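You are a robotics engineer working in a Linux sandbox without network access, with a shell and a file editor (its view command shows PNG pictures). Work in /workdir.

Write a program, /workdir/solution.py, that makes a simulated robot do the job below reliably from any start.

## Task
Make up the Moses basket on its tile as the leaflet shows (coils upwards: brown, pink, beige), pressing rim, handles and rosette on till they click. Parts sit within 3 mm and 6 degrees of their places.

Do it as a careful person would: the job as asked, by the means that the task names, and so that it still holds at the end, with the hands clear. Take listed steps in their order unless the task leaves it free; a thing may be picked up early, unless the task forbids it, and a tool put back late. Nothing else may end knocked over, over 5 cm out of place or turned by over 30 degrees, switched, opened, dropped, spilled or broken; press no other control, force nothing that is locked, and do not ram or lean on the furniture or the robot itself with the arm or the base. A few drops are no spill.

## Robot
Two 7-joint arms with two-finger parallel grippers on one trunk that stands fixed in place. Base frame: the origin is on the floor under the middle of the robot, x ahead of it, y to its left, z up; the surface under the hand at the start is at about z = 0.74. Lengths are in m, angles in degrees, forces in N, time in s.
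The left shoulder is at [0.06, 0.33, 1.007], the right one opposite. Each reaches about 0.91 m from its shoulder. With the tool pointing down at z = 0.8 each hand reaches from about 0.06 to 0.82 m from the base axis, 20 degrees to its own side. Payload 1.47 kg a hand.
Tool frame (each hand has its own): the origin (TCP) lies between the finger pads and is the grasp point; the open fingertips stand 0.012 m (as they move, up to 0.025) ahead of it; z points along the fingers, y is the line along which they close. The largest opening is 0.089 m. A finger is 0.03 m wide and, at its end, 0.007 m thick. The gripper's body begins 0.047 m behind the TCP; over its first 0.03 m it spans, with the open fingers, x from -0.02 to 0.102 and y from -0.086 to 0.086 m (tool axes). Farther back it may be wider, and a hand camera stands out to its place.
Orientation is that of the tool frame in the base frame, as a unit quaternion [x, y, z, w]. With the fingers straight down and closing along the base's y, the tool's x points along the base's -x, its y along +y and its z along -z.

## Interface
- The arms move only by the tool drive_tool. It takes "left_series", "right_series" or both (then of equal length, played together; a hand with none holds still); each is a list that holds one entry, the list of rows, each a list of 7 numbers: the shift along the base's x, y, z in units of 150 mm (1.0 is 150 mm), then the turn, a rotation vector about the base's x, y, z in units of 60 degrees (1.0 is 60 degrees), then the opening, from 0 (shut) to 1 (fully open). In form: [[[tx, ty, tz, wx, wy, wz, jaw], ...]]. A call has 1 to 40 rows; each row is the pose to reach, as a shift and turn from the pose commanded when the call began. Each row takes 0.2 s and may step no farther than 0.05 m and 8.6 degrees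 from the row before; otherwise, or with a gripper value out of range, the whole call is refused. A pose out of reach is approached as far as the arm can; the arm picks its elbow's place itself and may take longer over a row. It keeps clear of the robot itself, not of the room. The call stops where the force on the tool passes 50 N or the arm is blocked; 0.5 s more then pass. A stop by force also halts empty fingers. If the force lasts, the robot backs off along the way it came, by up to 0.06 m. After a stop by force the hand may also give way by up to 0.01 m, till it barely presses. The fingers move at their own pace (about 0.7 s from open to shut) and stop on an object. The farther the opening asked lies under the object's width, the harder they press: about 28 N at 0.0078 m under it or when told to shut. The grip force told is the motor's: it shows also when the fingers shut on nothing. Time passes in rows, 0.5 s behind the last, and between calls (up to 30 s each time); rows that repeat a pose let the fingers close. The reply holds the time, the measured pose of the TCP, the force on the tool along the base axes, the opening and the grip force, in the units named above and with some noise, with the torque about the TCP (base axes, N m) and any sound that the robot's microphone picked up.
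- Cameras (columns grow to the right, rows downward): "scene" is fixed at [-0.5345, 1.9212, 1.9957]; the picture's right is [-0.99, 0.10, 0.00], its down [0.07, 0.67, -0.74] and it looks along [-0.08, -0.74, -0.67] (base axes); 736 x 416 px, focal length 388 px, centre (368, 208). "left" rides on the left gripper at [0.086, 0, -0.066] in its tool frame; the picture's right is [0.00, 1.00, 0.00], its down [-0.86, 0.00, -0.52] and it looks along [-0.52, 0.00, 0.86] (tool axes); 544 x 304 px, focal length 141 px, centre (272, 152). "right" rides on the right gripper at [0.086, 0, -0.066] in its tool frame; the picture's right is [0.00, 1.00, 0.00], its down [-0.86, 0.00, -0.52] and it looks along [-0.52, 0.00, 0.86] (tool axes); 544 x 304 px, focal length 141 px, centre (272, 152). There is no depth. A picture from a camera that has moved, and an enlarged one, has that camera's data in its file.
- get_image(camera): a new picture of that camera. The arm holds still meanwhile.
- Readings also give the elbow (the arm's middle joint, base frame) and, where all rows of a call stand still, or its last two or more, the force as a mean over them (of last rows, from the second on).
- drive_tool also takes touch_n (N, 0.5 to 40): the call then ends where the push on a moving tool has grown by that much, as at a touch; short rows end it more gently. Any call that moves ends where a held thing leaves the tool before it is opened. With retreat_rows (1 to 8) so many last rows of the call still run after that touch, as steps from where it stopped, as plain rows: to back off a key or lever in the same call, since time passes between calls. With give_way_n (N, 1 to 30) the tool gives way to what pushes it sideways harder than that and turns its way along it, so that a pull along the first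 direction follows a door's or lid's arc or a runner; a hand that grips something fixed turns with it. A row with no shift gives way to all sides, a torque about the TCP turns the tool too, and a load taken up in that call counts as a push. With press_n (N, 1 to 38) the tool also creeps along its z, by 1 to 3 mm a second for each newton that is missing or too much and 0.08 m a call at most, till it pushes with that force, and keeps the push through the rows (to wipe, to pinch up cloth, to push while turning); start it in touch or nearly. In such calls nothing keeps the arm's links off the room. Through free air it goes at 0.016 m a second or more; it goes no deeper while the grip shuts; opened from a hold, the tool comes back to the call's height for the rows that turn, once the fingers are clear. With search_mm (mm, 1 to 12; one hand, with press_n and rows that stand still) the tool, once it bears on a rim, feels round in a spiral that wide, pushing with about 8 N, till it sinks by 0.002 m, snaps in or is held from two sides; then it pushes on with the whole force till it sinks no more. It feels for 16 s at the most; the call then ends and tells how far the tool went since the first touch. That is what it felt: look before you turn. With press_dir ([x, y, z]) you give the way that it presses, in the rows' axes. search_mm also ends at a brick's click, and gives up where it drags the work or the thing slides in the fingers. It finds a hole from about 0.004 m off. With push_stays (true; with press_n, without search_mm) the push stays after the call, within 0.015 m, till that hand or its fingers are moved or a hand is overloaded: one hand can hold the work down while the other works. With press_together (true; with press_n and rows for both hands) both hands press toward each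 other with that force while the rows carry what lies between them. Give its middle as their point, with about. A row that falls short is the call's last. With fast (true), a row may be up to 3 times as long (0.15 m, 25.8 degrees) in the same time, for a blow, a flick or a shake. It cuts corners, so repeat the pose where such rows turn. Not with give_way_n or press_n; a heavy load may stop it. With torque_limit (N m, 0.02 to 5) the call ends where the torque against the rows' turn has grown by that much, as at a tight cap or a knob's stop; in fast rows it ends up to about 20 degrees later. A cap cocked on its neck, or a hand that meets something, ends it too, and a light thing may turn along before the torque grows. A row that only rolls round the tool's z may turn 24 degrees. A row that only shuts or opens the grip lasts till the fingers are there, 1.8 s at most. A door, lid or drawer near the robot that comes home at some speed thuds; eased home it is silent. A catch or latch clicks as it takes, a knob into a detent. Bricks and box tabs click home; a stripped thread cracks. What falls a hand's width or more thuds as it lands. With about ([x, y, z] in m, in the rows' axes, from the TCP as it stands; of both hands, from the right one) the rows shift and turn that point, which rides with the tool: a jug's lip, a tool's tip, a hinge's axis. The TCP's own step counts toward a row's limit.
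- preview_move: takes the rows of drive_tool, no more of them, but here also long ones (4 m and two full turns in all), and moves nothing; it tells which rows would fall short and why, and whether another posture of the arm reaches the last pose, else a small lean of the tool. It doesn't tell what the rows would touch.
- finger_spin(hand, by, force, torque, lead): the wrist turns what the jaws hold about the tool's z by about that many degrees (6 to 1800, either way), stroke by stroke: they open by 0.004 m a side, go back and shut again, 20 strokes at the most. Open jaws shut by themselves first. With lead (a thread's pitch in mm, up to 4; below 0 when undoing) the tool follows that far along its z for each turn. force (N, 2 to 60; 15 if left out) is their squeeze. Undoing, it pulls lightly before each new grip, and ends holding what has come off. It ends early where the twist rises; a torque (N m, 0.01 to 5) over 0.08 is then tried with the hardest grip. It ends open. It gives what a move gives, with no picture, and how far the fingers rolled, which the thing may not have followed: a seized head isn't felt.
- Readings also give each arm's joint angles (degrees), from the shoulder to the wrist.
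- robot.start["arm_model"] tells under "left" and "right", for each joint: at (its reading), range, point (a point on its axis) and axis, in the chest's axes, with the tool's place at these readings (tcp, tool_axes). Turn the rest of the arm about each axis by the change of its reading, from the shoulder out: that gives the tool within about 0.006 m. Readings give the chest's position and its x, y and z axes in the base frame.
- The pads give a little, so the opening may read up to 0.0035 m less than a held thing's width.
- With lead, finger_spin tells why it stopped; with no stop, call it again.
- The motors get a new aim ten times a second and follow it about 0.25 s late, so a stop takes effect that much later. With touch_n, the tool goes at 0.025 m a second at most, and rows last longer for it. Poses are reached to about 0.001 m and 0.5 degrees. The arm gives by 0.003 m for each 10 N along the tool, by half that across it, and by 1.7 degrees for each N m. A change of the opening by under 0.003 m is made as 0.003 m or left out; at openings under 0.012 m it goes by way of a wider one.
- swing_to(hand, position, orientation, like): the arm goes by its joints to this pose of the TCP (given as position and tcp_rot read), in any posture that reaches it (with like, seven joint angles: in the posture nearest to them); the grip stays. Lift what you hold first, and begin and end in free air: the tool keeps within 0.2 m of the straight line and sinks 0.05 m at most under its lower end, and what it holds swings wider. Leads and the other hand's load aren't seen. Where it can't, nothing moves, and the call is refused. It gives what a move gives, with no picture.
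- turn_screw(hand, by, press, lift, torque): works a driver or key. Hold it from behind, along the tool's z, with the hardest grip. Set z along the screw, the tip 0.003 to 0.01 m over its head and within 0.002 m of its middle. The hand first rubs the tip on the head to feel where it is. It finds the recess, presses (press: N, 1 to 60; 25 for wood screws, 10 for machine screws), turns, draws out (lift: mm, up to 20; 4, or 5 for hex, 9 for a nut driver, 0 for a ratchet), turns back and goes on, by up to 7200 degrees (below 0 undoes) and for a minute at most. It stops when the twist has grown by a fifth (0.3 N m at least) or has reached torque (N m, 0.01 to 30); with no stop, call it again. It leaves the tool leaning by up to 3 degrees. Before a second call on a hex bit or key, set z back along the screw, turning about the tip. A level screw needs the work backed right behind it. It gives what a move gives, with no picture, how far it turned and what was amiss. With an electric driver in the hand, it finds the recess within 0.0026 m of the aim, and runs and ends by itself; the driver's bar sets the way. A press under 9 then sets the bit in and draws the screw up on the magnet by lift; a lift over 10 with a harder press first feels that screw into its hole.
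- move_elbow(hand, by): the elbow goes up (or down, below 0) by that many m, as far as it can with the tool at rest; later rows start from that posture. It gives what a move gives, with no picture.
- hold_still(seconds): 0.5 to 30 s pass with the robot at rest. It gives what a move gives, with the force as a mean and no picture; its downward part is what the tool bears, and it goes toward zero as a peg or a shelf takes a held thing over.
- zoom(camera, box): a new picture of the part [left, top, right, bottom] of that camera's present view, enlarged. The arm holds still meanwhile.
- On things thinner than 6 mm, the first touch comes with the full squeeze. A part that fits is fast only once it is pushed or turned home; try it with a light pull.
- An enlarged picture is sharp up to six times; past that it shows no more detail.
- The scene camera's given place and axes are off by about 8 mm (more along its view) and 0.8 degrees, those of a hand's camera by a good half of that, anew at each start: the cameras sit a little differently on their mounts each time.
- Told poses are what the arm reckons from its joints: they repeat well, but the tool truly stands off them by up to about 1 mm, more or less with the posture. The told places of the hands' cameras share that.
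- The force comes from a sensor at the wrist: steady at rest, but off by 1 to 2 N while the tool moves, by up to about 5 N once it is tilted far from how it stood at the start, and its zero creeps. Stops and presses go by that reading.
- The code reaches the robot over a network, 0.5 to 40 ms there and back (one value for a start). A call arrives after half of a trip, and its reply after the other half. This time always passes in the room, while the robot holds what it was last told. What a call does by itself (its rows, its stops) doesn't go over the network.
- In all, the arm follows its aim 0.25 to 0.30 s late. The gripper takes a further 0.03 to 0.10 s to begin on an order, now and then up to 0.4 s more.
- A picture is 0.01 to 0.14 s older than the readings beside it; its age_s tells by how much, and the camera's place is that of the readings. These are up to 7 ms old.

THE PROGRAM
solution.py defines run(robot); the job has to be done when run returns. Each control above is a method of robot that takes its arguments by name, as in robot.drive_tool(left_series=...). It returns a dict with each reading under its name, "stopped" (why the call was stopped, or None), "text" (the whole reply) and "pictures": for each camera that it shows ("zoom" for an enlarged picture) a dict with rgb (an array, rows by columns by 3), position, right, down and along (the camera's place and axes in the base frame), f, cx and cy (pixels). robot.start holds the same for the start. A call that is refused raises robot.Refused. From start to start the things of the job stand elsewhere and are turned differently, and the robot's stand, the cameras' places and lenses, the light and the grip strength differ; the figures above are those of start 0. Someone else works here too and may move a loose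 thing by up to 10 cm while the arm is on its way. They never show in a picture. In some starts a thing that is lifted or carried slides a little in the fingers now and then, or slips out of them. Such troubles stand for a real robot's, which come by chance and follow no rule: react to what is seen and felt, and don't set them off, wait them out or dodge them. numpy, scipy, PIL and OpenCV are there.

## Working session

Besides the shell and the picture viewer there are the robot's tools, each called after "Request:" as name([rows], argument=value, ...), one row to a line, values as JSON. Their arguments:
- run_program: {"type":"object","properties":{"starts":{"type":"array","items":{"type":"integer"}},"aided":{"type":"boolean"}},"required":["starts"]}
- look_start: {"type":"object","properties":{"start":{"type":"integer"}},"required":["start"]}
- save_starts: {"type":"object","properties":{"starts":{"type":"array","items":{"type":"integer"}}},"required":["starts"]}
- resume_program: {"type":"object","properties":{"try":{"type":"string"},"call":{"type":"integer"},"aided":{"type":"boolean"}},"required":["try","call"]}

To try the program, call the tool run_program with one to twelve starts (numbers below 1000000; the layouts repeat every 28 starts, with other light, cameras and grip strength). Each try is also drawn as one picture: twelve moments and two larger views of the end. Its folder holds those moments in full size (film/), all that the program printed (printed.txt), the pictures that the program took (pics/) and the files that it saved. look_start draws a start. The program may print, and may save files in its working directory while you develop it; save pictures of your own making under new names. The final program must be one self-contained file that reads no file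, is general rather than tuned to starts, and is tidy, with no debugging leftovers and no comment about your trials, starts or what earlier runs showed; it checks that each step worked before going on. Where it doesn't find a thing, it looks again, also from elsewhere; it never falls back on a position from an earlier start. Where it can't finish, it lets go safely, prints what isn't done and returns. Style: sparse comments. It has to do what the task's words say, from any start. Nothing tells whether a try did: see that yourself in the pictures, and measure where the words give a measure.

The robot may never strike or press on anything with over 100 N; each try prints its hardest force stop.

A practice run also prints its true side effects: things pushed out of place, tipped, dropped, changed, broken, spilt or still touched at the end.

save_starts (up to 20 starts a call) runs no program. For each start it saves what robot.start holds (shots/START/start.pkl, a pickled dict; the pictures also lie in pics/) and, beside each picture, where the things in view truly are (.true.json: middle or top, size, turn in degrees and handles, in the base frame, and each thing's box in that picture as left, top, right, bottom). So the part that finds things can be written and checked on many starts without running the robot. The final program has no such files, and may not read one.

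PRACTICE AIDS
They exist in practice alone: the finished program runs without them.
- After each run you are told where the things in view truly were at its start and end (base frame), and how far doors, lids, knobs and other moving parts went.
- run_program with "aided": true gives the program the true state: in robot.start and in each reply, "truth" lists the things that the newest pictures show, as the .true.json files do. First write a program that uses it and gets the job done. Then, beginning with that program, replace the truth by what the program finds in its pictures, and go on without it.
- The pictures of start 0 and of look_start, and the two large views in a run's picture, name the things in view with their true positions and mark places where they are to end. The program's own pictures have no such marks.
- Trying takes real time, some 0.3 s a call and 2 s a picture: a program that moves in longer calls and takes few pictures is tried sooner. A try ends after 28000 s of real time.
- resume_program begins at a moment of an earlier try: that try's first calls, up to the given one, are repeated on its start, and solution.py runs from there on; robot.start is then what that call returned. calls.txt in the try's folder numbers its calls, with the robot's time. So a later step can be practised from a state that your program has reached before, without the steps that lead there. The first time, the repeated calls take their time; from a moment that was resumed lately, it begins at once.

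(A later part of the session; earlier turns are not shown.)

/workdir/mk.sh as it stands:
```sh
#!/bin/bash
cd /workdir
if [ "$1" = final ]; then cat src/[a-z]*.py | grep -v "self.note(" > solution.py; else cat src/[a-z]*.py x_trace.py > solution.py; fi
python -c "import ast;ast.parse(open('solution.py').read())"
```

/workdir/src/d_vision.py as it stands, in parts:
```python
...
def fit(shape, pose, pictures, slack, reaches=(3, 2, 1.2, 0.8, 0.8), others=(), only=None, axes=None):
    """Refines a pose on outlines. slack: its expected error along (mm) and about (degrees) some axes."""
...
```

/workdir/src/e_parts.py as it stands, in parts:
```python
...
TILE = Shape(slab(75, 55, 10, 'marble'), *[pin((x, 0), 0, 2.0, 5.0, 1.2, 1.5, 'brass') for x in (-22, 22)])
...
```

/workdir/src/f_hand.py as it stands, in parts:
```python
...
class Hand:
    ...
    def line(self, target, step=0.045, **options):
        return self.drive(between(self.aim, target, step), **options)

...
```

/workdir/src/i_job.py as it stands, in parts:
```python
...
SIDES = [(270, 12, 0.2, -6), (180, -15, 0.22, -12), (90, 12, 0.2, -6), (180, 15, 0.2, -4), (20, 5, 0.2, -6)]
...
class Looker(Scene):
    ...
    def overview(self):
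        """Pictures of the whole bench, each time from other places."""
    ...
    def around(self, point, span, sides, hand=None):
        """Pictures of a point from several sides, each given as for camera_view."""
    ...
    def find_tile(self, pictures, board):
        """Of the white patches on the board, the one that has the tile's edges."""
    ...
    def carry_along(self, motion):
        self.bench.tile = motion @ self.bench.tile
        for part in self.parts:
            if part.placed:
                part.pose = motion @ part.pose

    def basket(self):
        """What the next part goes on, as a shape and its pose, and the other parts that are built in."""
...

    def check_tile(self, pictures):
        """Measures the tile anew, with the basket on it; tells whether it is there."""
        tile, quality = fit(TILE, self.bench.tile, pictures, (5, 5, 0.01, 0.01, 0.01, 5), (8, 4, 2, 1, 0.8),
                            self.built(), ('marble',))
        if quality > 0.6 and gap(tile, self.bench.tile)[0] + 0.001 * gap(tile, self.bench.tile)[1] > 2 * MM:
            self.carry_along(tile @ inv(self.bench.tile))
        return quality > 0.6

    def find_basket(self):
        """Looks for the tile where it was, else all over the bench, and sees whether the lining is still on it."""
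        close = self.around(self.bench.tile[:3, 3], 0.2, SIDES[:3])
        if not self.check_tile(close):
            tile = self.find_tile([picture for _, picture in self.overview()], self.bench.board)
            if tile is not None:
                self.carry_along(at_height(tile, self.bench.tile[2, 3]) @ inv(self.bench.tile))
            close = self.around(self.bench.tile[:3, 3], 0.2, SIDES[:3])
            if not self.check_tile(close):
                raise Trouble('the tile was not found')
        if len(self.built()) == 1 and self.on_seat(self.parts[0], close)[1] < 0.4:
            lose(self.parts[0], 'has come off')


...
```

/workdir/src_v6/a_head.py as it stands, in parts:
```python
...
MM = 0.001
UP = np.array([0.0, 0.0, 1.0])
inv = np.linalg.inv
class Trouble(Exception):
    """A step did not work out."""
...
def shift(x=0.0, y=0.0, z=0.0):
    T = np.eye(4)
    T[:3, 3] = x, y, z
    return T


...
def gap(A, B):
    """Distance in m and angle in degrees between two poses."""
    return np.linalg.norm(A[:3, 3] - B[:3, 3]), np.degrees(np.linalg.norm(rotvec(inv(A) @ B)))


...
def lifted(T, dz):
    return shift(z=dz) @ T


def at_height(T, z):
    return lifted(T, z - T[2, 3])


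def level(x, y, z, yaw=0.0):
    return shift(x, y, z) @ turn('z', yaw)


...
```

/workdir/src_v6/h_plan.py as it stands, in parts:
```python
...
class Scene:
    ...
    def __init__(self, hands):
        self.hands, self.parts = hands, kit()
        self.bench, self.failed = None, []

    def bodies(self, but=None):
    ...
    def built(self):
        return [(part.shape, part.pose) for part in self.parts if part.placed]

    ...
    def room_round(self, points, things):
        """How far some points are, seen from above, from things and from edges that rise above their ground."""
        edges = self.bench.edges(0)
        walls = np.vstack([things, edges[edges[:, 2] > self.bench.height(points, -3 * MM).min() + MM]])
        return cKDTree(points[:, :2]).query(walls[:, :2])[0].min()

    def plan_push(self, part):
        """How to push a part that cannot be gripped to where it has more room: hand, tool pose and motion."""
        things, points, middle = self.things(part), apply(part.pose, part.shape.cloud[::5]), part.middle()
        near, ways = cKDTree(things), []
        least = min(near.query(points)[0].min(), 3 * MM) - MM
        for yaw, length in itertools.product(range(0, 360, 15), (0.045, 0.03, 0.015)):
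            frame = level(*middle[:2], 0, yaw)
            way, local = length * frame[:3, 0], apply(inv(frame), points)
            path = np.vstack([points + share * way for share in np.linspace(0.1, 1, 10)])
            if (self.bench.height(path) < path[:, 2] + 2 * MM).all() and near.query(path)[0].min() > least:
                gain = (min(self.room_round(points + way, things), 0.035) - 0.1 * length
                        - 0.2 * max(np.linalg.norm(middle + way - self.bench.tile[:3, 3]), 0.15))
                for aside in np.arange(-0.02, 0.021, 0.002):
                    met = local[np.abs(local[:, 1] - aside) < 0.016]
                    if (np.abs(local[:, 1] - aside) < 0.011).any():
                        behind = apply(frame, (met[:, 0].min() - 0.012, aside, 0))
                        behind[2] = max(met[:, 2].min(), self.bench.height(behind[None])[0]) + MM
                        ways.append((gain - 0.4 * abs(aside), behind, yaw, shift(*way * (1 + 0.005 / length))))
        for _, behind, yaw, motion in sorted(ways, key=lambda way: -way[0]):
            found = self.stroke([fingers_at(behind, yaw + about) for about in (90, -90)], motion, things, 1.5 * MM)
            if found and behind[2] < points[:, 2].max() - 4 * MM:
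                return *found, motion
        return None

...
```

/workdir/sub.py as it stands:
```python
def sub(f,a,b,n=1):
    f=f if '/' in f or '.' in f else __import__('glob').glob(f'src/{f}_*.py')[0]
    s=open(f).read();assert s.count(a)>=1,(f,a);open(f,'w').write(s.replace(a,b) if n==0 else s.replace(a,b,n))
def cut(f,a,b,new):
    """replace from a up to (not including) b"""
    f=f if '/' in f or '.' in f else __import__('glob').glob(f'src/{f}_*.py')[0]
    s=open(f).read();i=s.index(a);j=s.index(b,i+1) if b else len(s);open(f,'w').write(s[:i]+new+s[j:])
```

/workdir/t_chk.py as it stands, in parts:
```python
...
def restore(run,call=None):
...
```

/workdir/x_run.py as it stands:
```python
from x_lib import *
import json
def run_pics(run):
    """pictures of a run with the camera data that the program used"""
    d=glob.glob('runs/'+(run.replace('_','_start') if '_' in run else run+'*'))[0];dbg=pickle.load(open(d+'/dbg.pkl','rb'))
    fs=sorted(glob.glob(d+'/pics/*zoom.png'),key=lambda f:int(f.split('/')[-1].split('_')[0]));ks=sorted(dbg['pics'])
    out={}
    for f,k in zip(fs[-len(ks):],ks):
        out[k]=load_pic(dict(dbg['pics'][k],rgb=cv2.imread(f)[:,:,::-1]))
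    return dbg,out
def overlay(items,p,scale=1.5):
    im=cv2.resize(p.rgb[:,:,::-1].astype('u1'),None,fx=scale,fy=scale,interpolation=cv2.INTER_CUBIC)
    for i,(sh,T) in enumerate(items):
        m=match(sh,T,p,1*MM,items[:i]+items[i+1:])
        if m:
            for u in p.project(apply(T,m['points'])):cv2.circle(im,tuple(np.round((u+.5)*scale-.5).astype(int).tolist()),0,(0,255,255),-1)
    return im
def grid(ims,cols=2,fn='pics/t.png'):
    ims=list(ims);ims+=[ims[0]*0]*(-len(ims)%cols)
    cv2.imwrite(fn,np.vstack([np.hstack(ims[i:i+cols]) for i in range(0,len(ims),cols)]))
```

```bash
cd /workdir && python - <<'E'
from sub import *
sub('h',"        self.bench, self.failed = None, []\n","        self.bench, self.failed, self.pushed = None, [], {}\n")
sub('h','''                gain = (min(self.room_round(points + way, things), 0.035) - 0.1 * length
''','''                onwards = frame[:3, 0] @ self.pushed.get(part, UP)
                gain = (min(self.room_round(points + way, things), 0.035) - 0.1 * length + 0.008 * onwards
''')
sub('i','''                part.pose = motion @ part.pose
            hand.line(lifted(hand.aim, 0.05), 0.01)
''','''                part.pose, self.pushed[part] = motion @ part.pose, motion[:3, 3] / np.linalg.norm(motion[:3, 3])
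            hand.line(lifted(hand.aim, 0.05), 0.01)
''')
cut('i','    def check_tile(','    def find_basket','''    def check_tile(self, pictures):
        """Measures the tile anew, with the basket on it; tells whether it is about where it was."""
        for slack, reaches in ((5, (8, 4, 2, 1, 0.8)), (20, (30, 22, 15, 8, 4, 2, 1, 0.8))):
            tile, quality = fit(TILE, self.bench.tile, pictures, (slack, slack, 0.01, 0.01, 0.01, 5), reaches,
                                self.built(), ('marble',))
            distance, angle = gap(tile, self.bench.tile)
            if quality > 0.6:
                if distance + MM * angle > 2 * MM:
                    self.carry_along(tile @ inv(self.bench.tile))
                return True
        return False

''')
E
./mk.sh; grep -n "check_tile" runs/034_start41/log.txt | head -3; grep -h check_tile runs/03[134]*/log.txt | awk '{print $NF}' | sort | uniq -c | tr -s ' \n' ' '; cat > /tmp/a.py <<'E'
import sys;sys.path.insert(0,'/workdir')
from t_chk import *
for run,idx in(('034_41',0),('034_52',-1),('034_49',-1),('033_27',2)):
    d,P=run_pics(run);H=[h for h in d['hunts'] if np.linalg.norm(h['near']-h['bench'][1][:3,3])<.06]
    h=[x for x in H if x['part']=='rim'][0] if run=='034_41' else H[min(idx,len(H)-1)]
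    pics=[P[k] for k in h['pics'][:5]];c=max(k for k in d['checks'] if k<=h['pics'][0])
    out=[]
    for off in((0,0,0),(7,0,0),(-10,0,0),(15,0,0),(0,15,0),(0,5,8),(-25,0,3),(25,10,0),(0,-30,5),(40,0,0)):
        j,K=restore(run,c);t=j.bench.tile;true=h['bench'][1] if run!='034_41' else shift(.615,-.078,t[2,3])
        j.carry_along(shift(*t[:3,3])@level(off[0]*MM,off[1]*MM,0,off[2])@shift(*-t[:3,3]))
        ok=j.check_tile(pics);out.append('%s:%s %.1f'%(off,'ok' if ok else 'NO',np.linalg.norm((j.bench.tile-true)[:2,3])*1000))
    print(run,*out)
E
python /tmp/a.py 2>&1| grep -v "fit[0-9]"
```

```text
95:   fit021 check_tile (600.0 -78.9 759.5 y-90.0 t0.0) d [ 0.07 -0.12 -0.  ] [0. 0. 0.] q 0.90
373:   fit116 check_tile (602.7 -77.3 759.5 y-90.3 t0.0) d [-1.38  3.62 -0.  ] [-0.    0.    0.49] q 0.27
502:   fit147 check_tile (600.2 -77.3 759.5 y-90.2 t0.0) d [-1.32  1.04  0.  ] [-0.   -0.    0.57] q 0.31
 1 0.09 2 0.10 1 0.12 1 0.13 1 0.22 1 0.23 1 0.27 1 0.29 1 0.31 1 0.62 1 0.74 1 0.75 1 0.77 1 0.78 2 0.83 3 0.84 2 0.85 1 0.86 1 0.87 6 0.88 10 0.89 9 0.90 7 0.91 11 0.92 19 0.93 20 0.94 12 0.95 17 0.96 17 0.97 8 0.98 12 0.99 12 1.00 034_41 (0, 0, 0):ok 0.8 (7, 0, 0):ok 0.8 (-10, 0, 0):NO 25.9 (15, 0, 0):ok 1.1 (0, 15, 0):ok 0.8 (0, 5, 8):ok 0.8 (-25, 0, 3):NO 40.9 (25, 10, 0):ok 0.8 (0, -30, 5):NO 34.5 (40, 0, 0):NO 24.1
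034_52 (0, 0, 0):ok 0.0 (7, 0, 0):ok 1.1 (-10, 0, 0):ok 1.1 (15, 0, 0):ok 1.1 (0, 15, 0):ok 1.0 (0, 5, 8):ok 1.1 (-25, 0, 3):ok 1.1 (25, 10, 0):NO 26.9 (0, -30, 5):NO 30.0 (40, 0, 0):NO 40.0
034_49 (0, 0, 0):ok 0.0 (7, 0, 0):ok 0.2 (-10, 0, 0):ok 0.2 (15, 0, 0):ok 0.3 (0, 15, 0):ok 0.2 (0, 5, 8):ok 0.2 (-25, 0, 3):NO 25.0 (25, 10, 0):NO 26.9 (0, -30, 5):NO 30.0 (40, 0, 0):NO 40.0
Traceback (most recent call last):
  File "/tmp/a.py", line 5, in <module>
    h=[x for x in H if x['part']=='rim'][0] if run=='034_41' else H[min(idx,len(H)-1)]
                                                                  ~^^^^^^^^^^^^^^^^^^^
IndexError: list index out of range
```

```bash
cd /workdir && python - <<'E'
from sub import *
cut('i','    def check_tile(','        if len(self.built()) == 1 and','''    def check_tile(self, pictures):
        """Measures the tile anew, with the basket on it, wherever the pictures show it; tells whether they do."""
        known = self.bench.tile
        for moved in (False, True):
            start = self.find_tile(pictures, self.bench.board) if moved else known
            if start is not None:
                start = at_height(start, known[2, 3])
                built = [(shape, start @ inv(known) @ pose) for shape, pose in self.built()]
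                tile, quality = fit(TILE, start, pictures, (5, 5, 0.01, 0.01, 0.01, 5), (8, 4, 2, 1, 0.8), built,
                                    ('marble',))
                if quality > 0.6:
                    distance, angle = gap(tile, known)
                    if distance + MM * angle > 2 * MM:
                        self.carry_along(tile @ inv(known))
                    return True
        return False

    def find_basket(self):
        """Looks for the tile where it was, else all over the bench, and sees whether the lining is still on it."""
        close = self.around(self.bench.tile[:3, 3], 0.2, SIDES[:3])
        if not self.check_tile(close):
            self.check_tile([picture for _, picture in self.overview()])
            close = self.around(self.bench.tile[:3, 3], 0.2, SIDES[:3])
            if not self.check_tile(close):
                raise Trouble('the tile was not found')
''')
E
./mk.sh; grep -H check_tile runs/03[134]*/log.txt | awk '$NF<0.7{print $1}' | uniq -c; sed -i "s/,('033_27',2)//" /tmp/a.py; time python /tmp/a.py 2>&1| grep -v "fit[0-9]"
```

```text
      7 runs/033_start6/log.txt:
      1 runs/033_start7/log.txt:
      3 runs/034_start41/log.txt:
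034_41 (0, 0, 0):NO 15.9 (7, 0, 0):ok 0.8 (-10, 0, 0):NO 25.9 (15, 0, 0):ok 1.1 (0, 15, 0):NO 21.4 (0, 5, 8):NO 16.5 (-25, 0, 3):NO 40.9 (25, 10, 0):ok 0.8 (0, -30, 5):NO 34.5 (40, 0, 0):NO 24.1
034_52 (0, 0, 0):ok 0.0 (7, 0, 0):ok 1.1 (-10, 0, 0):ok 1.1 (15, 0, 0):ok 1.1 (0, 15, 0):ok 1.1 (0, 5, 8):ok 1.1 (-25, 0, 3):ok 1.1 (25, 10, 0):ok 1.1 (0, -30, 5):ok 1.1 (40, 0, 0):ok 1.1
034_49 (0, 0, 0):ok 0.0 (7, 0, 0):ok 0.2 (-10, 0, 0):NO 10.0 (15, 0, 0):NO 15.0 (0, 15, 0):NO 15.0 (0, 5, 8):ok 0.2 (-25, 0, 3):NO 25.0 (25, 10, 0):NO 26.9 (0, -30, 5):NO 30.0 (40, 0, 0):NO 40.0
real	0m54.511s
user	0m52.184s
sys	0m1.147s
```

```bash
cd /workdir && wc -l src/*.py && cat mk.sh && cat /tmp/a.py && grep -n "def " src/i_job.py
```

```text
    81 src/a_head.py
    28 src/b2_gripper.py
    62 src/b_kin.py
   124 src/c_shapes.py
   202 src/d_vision.py
   416 src/e_parts.py
   160 src/f_hand.py
   100 src/g_grips.py
   228 src/h_plan.py
   833 src/i_job.py
  2234 total
#!/bin/bash
cd /workdir
if [ "$1" = final ]; then cat src/[a-z]*.py | grep -v "self.note(" > solution.py; else cat src/[a-z]*.py x_trace.py > solution.py; fi
python -c "import ast;ast.parse(open('solution.py').read())"
import sys;sys.path.insert(0,'/workdir')
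from t_chk import *
for run,idx in(('034_41',0),('034_52',-1),('034_49',-1)):
    d,P=run_pics(run);H=[h for h in d['hunts'] if np.linalg.norm(h['near']-h['bench'][1][:3,3])<.06]
    h=[x for x in H if x['part']=='rim'][0] if run=='034_41' else H[min(idx,len(H)-1)]
    pics=[P[k] for k in h['pics'][:5]];c=max(k for k in d['checks'] if k<=h['pics'][0])
    out=[]
    for off in((0,0,0),(7,0,0),(-10,0,0),(15,0,0),(0,15,0),(0,5,8),(-25,0,3),(25,10,0),(0,-30,5),(40,0,0)):
        j,K=restore(run,c);t=j.bench.tile;true=h['bench'][1] if run!='034_41' else shift(.615,-.078,t[2,3])
        j.carry_along(shift(*t[:3,3])@level(off[0]*MM,off[1]*MM,0,off[2])@shift(*-t[:3,3]))
        ok=j.check_tile(pics);out.append('%s:%s %.1f'%(off,'ok' if ok else 'NO',np.linalg.norm((j.bench.tile-true)[:2,3])*1000))
    print(run,*out)
12:def lose(part, why):
18:    def __init__(self, robot):
22:    def go(self, hand, target):
35:    def park(self, hand):
41:    def use(self, hand):
46:    def check_hold(self, hand):
52:    def overview(self):
71:    def around(self, point, span, sides, hand=None):
87:    def find_tile(self, pictures, board):
96:    def begin(self):
117:    def true_up(self, hand):
136:    def feel(self, hand, place):
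149:    def survey(self, pictures=None, but=None):
158:    def trace(self, part, pose, pictures, slack, reaches):
171:    def refine(self, part, pose, pictures):
184:    def spots(self, part, picture):
190:    def sight(self, hand, part):
194:        def tries():
208:    def locate(self, part, pictures, near):
229:    def hunt(self, part, near):
250:    def on_seat(self, part, pictures):
255:    def in_basket(self, part, pictures):
264:    def seated(self, part, pose):
272:    def find(self, part):
281:    def carry_along(self, motion):
287:    def basket(self):
294:    def drift(self, picture, others=()):
301:    def follow(self, hand):
310:    def check_tile(self, pictures):
327:    def find_basket(self):
347:    def __init__(self, robot):
354:    def approach(self, part):
376:    def take(self, part):
404:    def lift(self, hand):
424:    def reach_down(self, hand, part, grip):
443:    def close(self, hand, part, grip):
457:    def gauge(self, hand, slack=(0.7, 0.5, 1.0, 0.7, 4, 1.5)):
479:    def let_go(self, hand, spare=0.008):
484:    def lay_down(self, hand):
503:    def put_back(self, hand):
511:        def places():
529:    def fingers_down(self, hand, tool, depth=0.0, force=2.0):
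536:    def push(self, part):
547:    def wedged(self, part):
553:    def tamp(self, part):
566:    def coax(self, part):
586:    def meeting(self, giver, taker):
601:    def hand_over(self, giver):
633:    def fitting_pose(self, hand):
639:    def fit_on(self, hand):
664:    def sight_pins(self, pins, picture, held=()):
672:    def check_slide(self, hand):
681:    def lower(self, hand, target):
700:    def release(self, hand):
710:    def press_home(self, part):
734:    def inspect(self, hand, part):
755:    def astray(self, part, share=0.5):
762:    def audit(self):
771:    def empty_hands(self):
776:    def step(self):
799:    def unfinished(self):
803:    def work(self):
819:def run(robot):
```

```bash
cd /workdir && sed -n 1,420p src/i_job.py
```

```text
# ---------------------------------------------------------------- getting about and looking

HOLDING = 0.7
SIDES = [(270, 12, 0.2, -6), (180, -15, 0.22, -12), (90, 12, 0.2, -6), (180, 15, 0.2, -4), (20, 5, 0.2, -6)]
CLOSE_SIDES = [(270, 0, 0.15, 0), (180, -25, 0.16, -6), (90, 0, 0.15, 0), (180, 10, 0.15, 0)]
ABOVE = [(180, -31, 0.17, 0)]
TILE_SIDES = [(270, 0, 0.17, 0), (270, -10, 0.15, -20), (180, -25, 0.16, -6),
              (180, 0, 0.17, 0), (90, -15, 0.28, -16), (90, 0, 0.17, 0)]
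STANCES = [np.eye(4), turn('x', 180)] + [turn('z', yaw) @ turn('y', 88) for yaw in range(0, 360, 30)]


def lose(part, why):
    part.lost, part.placed = True, False
    return Trouble(f'the {part.name} {why}')


class Looker(Scene):
    def __init__(self, robot):
        super().__init__([Hand(robot, 'right'), Hand(robot, 'left')])
        self.rounds = 0

    def go(self, hand, target):
        for _ in range(2):
            path = self.route(hand, target)
            if path:
                done = hand.drive(path)
            else:
                hand.rise(0.95)
                done = hand.swing(hand.raised(target, 0.95)) and hand.line(target)
            self.check_hold(hand)
            if done:
                return
        raise Trouble(f'the {hand.side} arm did not get where it should')

    def park(self, hand):
        if gap(hand.aim, hand.home)[0] > 0.01:
            hand.rise(0.97)
            if not hand.swing(hand.home):
                self.go(hand, hand.home)

    def use(self, hand):
        for other in self.hands:
            if other is not hand:
                self.park(other)

    def check_hold(self, hand):
        if hand.load and (hand.squeeze < HOLDING / 2 or hand.opening < min(2 * MM, hand.grip.width / 2)):
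            (part, held), hand.load = hand.load, None
            part.pose = hand.pose @ held
            raise lose(part, 'slipped out')

    def overview(self):
        """Pictures of the whole bench, each time from other places."""
        aside = 0.03 * np.array([np.sin(2.4 * self.rounds), np.sin(1.3 * self.rounds)])
        self.rounds += 1
        pictures, rows = [], [0.38, 0.56, 0.73]
        for hand, columns in zip(self.hands[::-1], ((0.31,), (-0.41, -0.06))):
            self.use(hand)
            hand.rise(0.97)
            hand.asked = WIDEST
            hand.line(hand.aim)
            for y in columns:
                for x in rows:
                    point = np.r_[np.add((x, y), aside), 0.75]
                    if hand.swing(camera_view(point, 180, -15, 0.33, -16)):
                        hand.rest()
                        pictures.append((hand, hand.look(point, 0.31)))
                rows.reverse()
        return pictures

    def around(self, point, span, sides, hand=None):
        """Pictures of a point from several sides, each given as for camera_view."""
        hand = hand or min(self.hands, key=lambda h: np.linalg.norm(point - h.chain.shoulder))
        self.use(hand)
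        hand.rise(0.87)
        hand.asked, pictures, things = WIDEST, [], self.things()
        for yaw, pitch, distance, aside in sides:
            views = (camera_view(point, yaw + more, pitch + lean, distance, aside)
                     for lean in (0, 15, -15, -30, -45) for more in (0, 30, -30, 60, -60))
            free = (T for T in views if self.fits(T, WIDEST, WIDEST, things, 0.015, 0.015))
            view = next(filter(hand.reaches, free), None)
            if view is not None:
                self.go(hand, view)
                pictures.append(hand.look(point, span))
        return pictures

    def find_tile(self, pictures, board):
        """Of the white patches on the board, the one that has the tile's edges."""
        slab_, found = Part('tile', TILE, 'white', (0, 0, 0)), [(0.15, None)]
        for picture in pictures:
            for score, pose in spot(slab_, picture, Bench(board), 1):
                quality = fit(TILE, pose, [picture], (5, 5, 5, 0.01, 0.01, 5), (8, 5, 3, 2), only=('marble',))[1]
                found.append((score * quality, slab_.nearest(pose, board)))
        return max(found, key=lambda r: r[0])[1]

    def begin(self):
        """Finds the bench and the parts, and how the cameras sit on their mounts."""
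        for _ in range(3):
            views = self.overview()
            pictures = [picture for _, picture in views]
            board = find_board(pictures, 0.75)
            tile = None if board is None else self.find_tile(pictures, board)
            if tile is not None:
                self.bench = Bench(board, tile)
                if all(self.true_up(hand) for hand in self.hands):
                    break
        else:
            raise Trouble('the tile was not found')
        for hand, picture in views:
            picture.camera = shift(*hand.bias) @ picture.told @ hand.fix
        board = find_board(pictures, self.bench.tile[2, 3] + TILE.low[2])
        board = self.bench.board if board is None else board
        board = fit(BOARD, board, pictures, (5, 5, 0.01, 0.01, 0.01, 1), (8, 5, 3, 2), only=('green',))[0]
        self.bench = Bench(board, self.bench.tile)
        self.survey(pictures)

    def true_up(self, hand):
        """Calibrates a hand's camera on the tile, and feels how high the tile is."""
        first = hand is self.hands[0]
        pictures = self.around(self.bench.tile[:3, 3], 0.19, TILE_SIDES, hand)
        if len(pictures) < 3:
            return False
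        hand.fix, tile, quality = calibrate(pictures, self.bench.tile, (5 if first else 0.5) * MM)
        places = [tile @ shift(x, -0.03) @ down(180) for x in (0, -0.03, -0.055)]
        place = next((T for T in places if hand.reaches(lifted(T, 0.024), lifted(T, 0.08))), None)
        if quality > 0.6 and place is not None:
            hand.fix, tile, quality = calibrate(pictures, at_height(tile, self.feel(hand, place)), 0.1 * MM)
        if first:
            self.bench.tile = tile
        elif quality > 0.6:
            more = np.clip(self.bench.tile[:3, 3] - tile[:3, 3], -3 * MM, 3 * MM)
            hand.bias, hand.aim = hand.bias + more, shift(*more) @ hand.aim
            hand.rest()
        return quality > 0.6

    def feel(self, hand, place):
        """The height of a surface, by a touch with the fingertips."""
        hand.asked = 0.02
        above = lifted(place, fingertip(hand.asked) + 0.006)
        self.go(hand, lifted(above, 0.05))
        hand.line(above)
        if hand.line(lifted(above, -0.012), 0.5 * MM, touch_n=3, settle=0):
            raise Trouble('the tile was not felt')
        hand.rest()
        z = hand.pose[2, 3] - fingertip(hand.opening)
        hand.line(lifted(above, 0.06))
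        return z

    def survey(self, pictures=None, but=None):
        """Finds the parts that are still loose."""
        pictures = pictures or [picture for _, picture in self.overview()]
        known = [part for part in self.parts if part.placed or part is but]
        loose = [part for part in self.parts if part not in known]
        taken = [footprint(part.shape, part.pose) for part in known]
        for part, pose in zip(loose, sort_out(loose, pictures, self.bench, taken)):
            part.pose, part.lost = pose, pose is None

    def trace(self, part, pose, pictures, slack, reaches):
        """Fits a loose part's outline. A white one off the board shows faintly, and what shows counts double."""
        others = self.bodies(part)
        found = [fit(part.shape, pose, pictures, slack, reaches, others)]
        if part.shape is ROSETTE:
            return found[0][0], found[0][1] + 0.25 * pearl(found[0][0], pictures)
        off_board = self.bench.height(apply(pose, part.shape.points)) != self.bench.board[2, 3]
        if part.colour == 'white' and off_board.any():
            pictures = [tinted(picture, part, self.bench) for picture in pictures]
            pose, quality = fit(part.shape, pose, pictures, slack, reaches, others)
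            found.append((pose, min(2 * quality, 0.6 + 0.2 * quality)))
        return max(found, key=lambda r: r[1])

    def refine(self, part, pose, pictures):
        """Fits a loose part's outline, lying flat if that suits; gives the quality and the pose."""
        reaches = (4, 2.5, 1.5, 1, 0.8)
        best, quality = self.trace(part, pose, pictures, (3, 3, 1.5, 4, 4, 8), reaches)
        flat = self.bench.settle(part, best)
        if flat is not None:
            flat, other = self.trace(part, flat, pictures, (3, 3, 0.1, 0.2, 0.2, 8), reaches[1:])
            if other > quality - 0.12:
                best, quality = part.nearest(flat, best), max(quality, other)
        if part.shape is RIM:
            best = rim_way(best, pictures)
        return quality, best

    def spots(self, part, picture):
        """Where a picture shows something like a part lying flat, apart from the other parts."""
        others = [footprint(*body) for body in self.bodies(part)]
        return [pose for score, pose in spot(part, picture, self.bench, 4)
                if score > 0.35 and not any(overlap(footprint(part.shape, pose), area) for area in others)]

    def sight(self, hand, part):
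        """Looks for a part about where it was last seen."""
        span = 2 * part.shape.radius + 0.06

        def tries():
            picture = hand.look(part.middle(), span)
            tipped = part.askew(part.pose) > 35
            yield picture, [part.pose] + ([] if tipped else self.spots(part, picture)[:2])
            for pose in [] if tipped else self.spots(part, hand.look(part.middle(), 0.3)):
                yield hand.look(part.middle(pose), span), [pose]

        for picture, poses in tries():
            quality, pose = max((self.refine(part, T, [picture]) for T in poses), key=lambda r: r[0])
            if quality > 0.6:
                part.pose = part.nearest(pose, part.pose)
                return picture
        raise lose(part, 'is not where it was')

    def locate(self, part, pictures, near):
        """The pose that several pictures give a part that may have fallen anyhow near a point, or None."""
        poses = guesses(part, pictures, self.bench, self.bodies(part), near)
        poses += [pose for picture in pictures[:3] for pose in self.spots(part, picture)[:2]]
        if part.shape is ROSETTE:
            middles = [part.middle(self.trace(part, T, pictures, (4, 4, 4, 1, 1, 1), (4, 2))[0]) for T in poses[:1]]
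            poses += [shift(*middle) @ stance @ shift(*-ROSETTE.middle) for middle in middles for stance in STANCES]
        poses = [pose for pose in poses if np.linalg.norm(part.middle(pose) - near) < 0.2]
        found = [(None, 0.55)]
        if np.linalg.norm(near - self.bench.tile[:3, 3]) < 0.12:
            pose, quality = self.on_seat(part, pictures)
            found.append((pose, quality + (0.2 if part.name == 'pillow' else 0.1)))
            poses += [self.seat(part) @ shift(z=0.012) @ turn('y', lean) for lean in (20, -20)]
        for pose in poses:
            pose, quality = self.trace(part, pose, pictures, (4, 4, 4, 10, 10, 10), (4, 2.5, 1.5, 1))
            if self.bench.before_leaflet(part.middle(pose)) > 0.01:
                found.append((pose, quality - 0.04 * max(self.bench.sunk(part, pose) / MM - 2, 0)
                              - 0.04 * (35 < part.askew(pose) < 145)))
        pose = max(found, key=lambda r: r[1])[0]
        return rim_way(pose, pictures) if part.shape is RIM and pose is not None else pose

    def hunt(self, part, near):
        """Looks for a part from several sides round a point, and for a small one again from close by."""
        near = np.r_[near[:2], min(near[2], self.bench.tile[2, 3] + 0.015)]
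        pictures = self.around(near, 0.26, SIDES)
        if len(pictures) < 2:
            return False
        if np.linalg.norm(near - self.bench.tile[:3, 3]) < 0.06:
            self.check_tile(pictures)
        pose = self.locate(part, pictures, near)
        if pose is not None and part.shape.radius < 0.02:
            pictures = self.around(part.middle(pose), 0.09, CLOSE_SIDES)
            pose = self.locate(part, pictures, part.middle(pose)) if len(pictures) > 1 else pose
        if pose is None:
            return False
        part.pose, part.lost = part.nearest(pose, self.seat(part)), False
        part.placed = self.seated(part, pose)
        part.clicked &= part.placed
        if part.placed and not part.bedding:
            part.pose = self.seat(part)
        return True

    def on_seat(self, part, pictures):
        """Pose and quality of a part's outline, if it is taken to lie level at the height of its seat."""
        return fit(part.shape, self.seat(part), pictures, (2, 2, 0.02, 0.05, 0.05, 3), others=self.bodies(part),
                   only=('bead',) if part.shape is HOOD else None)

    def in_basket(self, part, pictures):
        """The same for bedding, measured against the basket in the last picture, which is taken from above."""
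        for picture in pictures:
            motion = self.drift(picture)
            if motion is not None:
                picture.camera = inv(motion) @ picture.camera
        pose = self.on_seat(part, pictures[-1:])[0]
        return pose, fit(part.shape, pose, pictures, (0.3, 0.3, 0.02, 0.05, 0.05, 0.5), others=self.bodies(part))[1]

    def seated(self, part, pose):
        """Whether a pose is that of the part's seat; bedding need only lie flat near it."""
        off = self.off_seat(part, pose)
        distance, angle = gap(off, np.eye(4))
        if part.bedding:
            return distance < 9 * MM and angle < 30 and tilt_of(off) < 6 and off[2, 3] < 3 * MM
        return distance < 3 * MM and angle < 6

    def find(self, part):
        """Looks for a lost part where it was, then all over the bench, then at the basket."""
        if part.pose is not None and self.hunt(part, part.middle()):
            return
        self.survey()
        if not (part.pose is not None and self.hunt(part, part.middle())
                or self.hunt(part, self.bench.tile[:3, 3])):
            raise lose(part, 'was not found')

    def carry_along(self, motion):
        self.bench.tile = motion @ self.bench.tile
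        for part in self.parts:
            if part.placed:
                part.pose = motion @ part.pose

    def basket(self):
        """What the next part goes on, as a shape and its pose, and the other parts that are built in."""
        built = self.built()
        if len(built) >= 5:
            return *joined(built[:5]), built[5:]
        return *(built[-1] if built else (TILE, self.bench.tile)), built[:-1]

    def drift(self, picture, others=()):
        """How a picture shows the basket moved, or None if it does not show it."""
        shape, pose, rest = self.basket()
        seen, quality = fit(shape, pose, [picture], (2, 2, 0.01, 0.01, 0.01, 2), others=[*others, *rest],
                            only=('marble',) if shape is TILE else None)
        return seen @ inv(pose) if quality > 0.45 else None

    def follow(self, hand):
        """Measures the basket anew with this hand's camera; tells whether it is there."""
        shape, pose, _ = self.basket()
        picture = hand.look(apply(pose, shape.middle), 0.22 if shape is TILE else 0.14)
        motion = self.drift(picture, [(hand.load[0].shape, hand.pose @ hand.load[1])] if hand.load else [])
        if motion is not None:
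            self.carry_along(motion)
        return motion is not None

    def check_tile(self, pictures):
        """Measures the tile anew, with the basket on it, wherever the pictures show it; tells whether they do."""
        known = self.bench.tile
        for moved in (False, True):
            start = self.find_tile(pictures, self.bench.board) if moved else known
            if start is not None:
                start = at_height(start, known[2, 3])
                built = [(shape, start @ inv(known) @ pose) for shape, pose in self.built()]
                tile, quality = fit(TILE, start, pictures, (5, 5, 0.01, 0.01, 0.01, 5), (8, 4, 2, 1, 0.8), built,
                                    ('marble',))
                if quality > 0.6:
                    distance, angle = gap(tile, known)
                    if distance + MM * angle > 2 * MM:
                        self.carry_along(tile @ inv(known))
                    return True
        return False

    def find_basket(self):
        """Looks for the tile where it was, else all over the bench, and sees whether the lining is still on it."""
        close = self.around(self.bench.tile[:3, 3], 0.2, SIDES[:3])
        if not self.check_tile(close):
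            self.check_tile([picture for _, picture in self.overview()])
            close = self.around(self.bench.tile[:3, 3], 0.2, SIDES[:3])
            if not self.check_tile(close):
                raise Trouble('the tile was not found')
        if len(self.built()) == 1 and self.on_seat(self.parts[0], close)[1] < 0.4:
            lose(self.parts[0], 'has come off')


# ---------------------------------------------------------------- the job

SEARCH = [(0, 0, 0)] + sorted(itertools.product((0, -0.7, 0.7, -1.4, 1.4), (0, 0.7, -0.7), (0, 1.5, -1.5)),
                              key=lambda offset: np.linalg.norm(np.divide(offset, (0.7, 0.5, 1.0))))[:21]
COAXING = [(0, 0), (3, 0), (6, 0), (3, 2), (3, -2), (9, 0), (-3, 0)]


class Job(Looker):
    def __init__(self, robot):
        super().__init__(robot)
        self.shaken, self.sure = False, False
        self.retaken, self.touched = [], []

    # ---- taking a part

    def approach(self, part):
        """Brings a hand over a part; gives the hand, the grip, whether it leads to the seat, and a picture."""
        for again in range(4):
            part.pose = lifted(part.pose, max(self.bench.sunk(part, part.pose), 0))
            way = self.plan(part)
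            if way is None:
                self.push(part)
                raise lose(part, 'lay where it could not be gripped')
            hand, part.pose, grip, ready = way
            planned = part.pose @ grip.tool
            self.use(hand)
            hand.asked = WIDEST
            self.go(hand, self.view_above(hand, planned))
            picture = self.sight(hand, part)
            tool = part.pose @ grip.tool
            distance, angle = gap(tool, planned)
            if (distance < 0.0015 and angle < 2) or (
                    (ready or again) and distance < 0.03 and angle < 25
                    and self.can_grip(hand, tool, grip, self.things(part), 1.5 * MM, -0.5 * MM)):
                return hand, grip, ready, picture
        raise lose(part, 'keeps moving')

    def take(self, part):
        """Grips and lifts a part; gives the hand and whether the part can be fitted in that grip."""
        hand, grip, ready, picture = self.approach(part)
        view, tool, hand.asked = hand.aim, part.pose @ grip.tool, grip.wide
        back = fingertip(grip.width) - apply(inv(grip.tool), part.shape.points)[:, 2].min() + 0.012
        back = min(back, 0.05)
        hand.line(tool @ shift(z=-back), 0.03)
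        pictures = [picture, hand.look(part.middle(), 2 * part.shape.radius + 0.02)]
        quality, pose = self.refine(part, part.pose, pictures[1:])
        if quality < 0.45 or gap(pose, part.pose)[0] > 0.006 or gap(pose, part.pose)[1] > 20:
            hand.line(view)
            raise lose(part, 'has moved')
        part.pose = part.nearest(self.refine(part, pose, pictures)[1], part.pose)
        tool = part.pose @ grip.tool
        hand.line(tool @ shift(z=0.006 - back), settle=0)
        try:
            self.reach_down(hand, part, grip)
            self.close(hand, part, grip)
        except Trouble:
            self.failed.append(tool)
            hand.line(hand.aim @ shift(z=-back), 0.01)
            self.survey(but=part)
            raise
        self.gauge(hand, (2, 0.5, 0.2, 1.5, 2, 3))
        hand.first_hold = hand.load[1]
        self.lift(hand)
        return hand, ready

    def lift(self, hand):
        """Lifts what has just been gripped. If it sticks it is rocked loose on its edges, or else let go again."""
        (part, held), start = hand.load, hand.aim
        points = apply(held, part.shape.points)
        for side in (1, -1) * 3:
            if hand.line(lifted(start, 0.015), 0.005, touch_n=5, settle=0):
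                hand.line(lifted(start, 0.03), 0.01)
                return self.check_hold(hand)
            if 'force' not in str(hand.reply['stopped']):
                break
            self.note('STUCK', hand.force)
            edge = shift(*points[np.argmax(points[:, 2] + 0.2 * side * points[:, 1])] * (0, 1, 1))
            hand.drive([start @ edge @ turn('x', side * lean) @ inv(edge) for lean in (0, 2, 4, 6, 8, 10, 12, 12, 12)])
            start = lifted(start, MM)
            hand.line(start)
        hand.line(start, 0.003, touch_n=2)
        self.let_go(hand)
```

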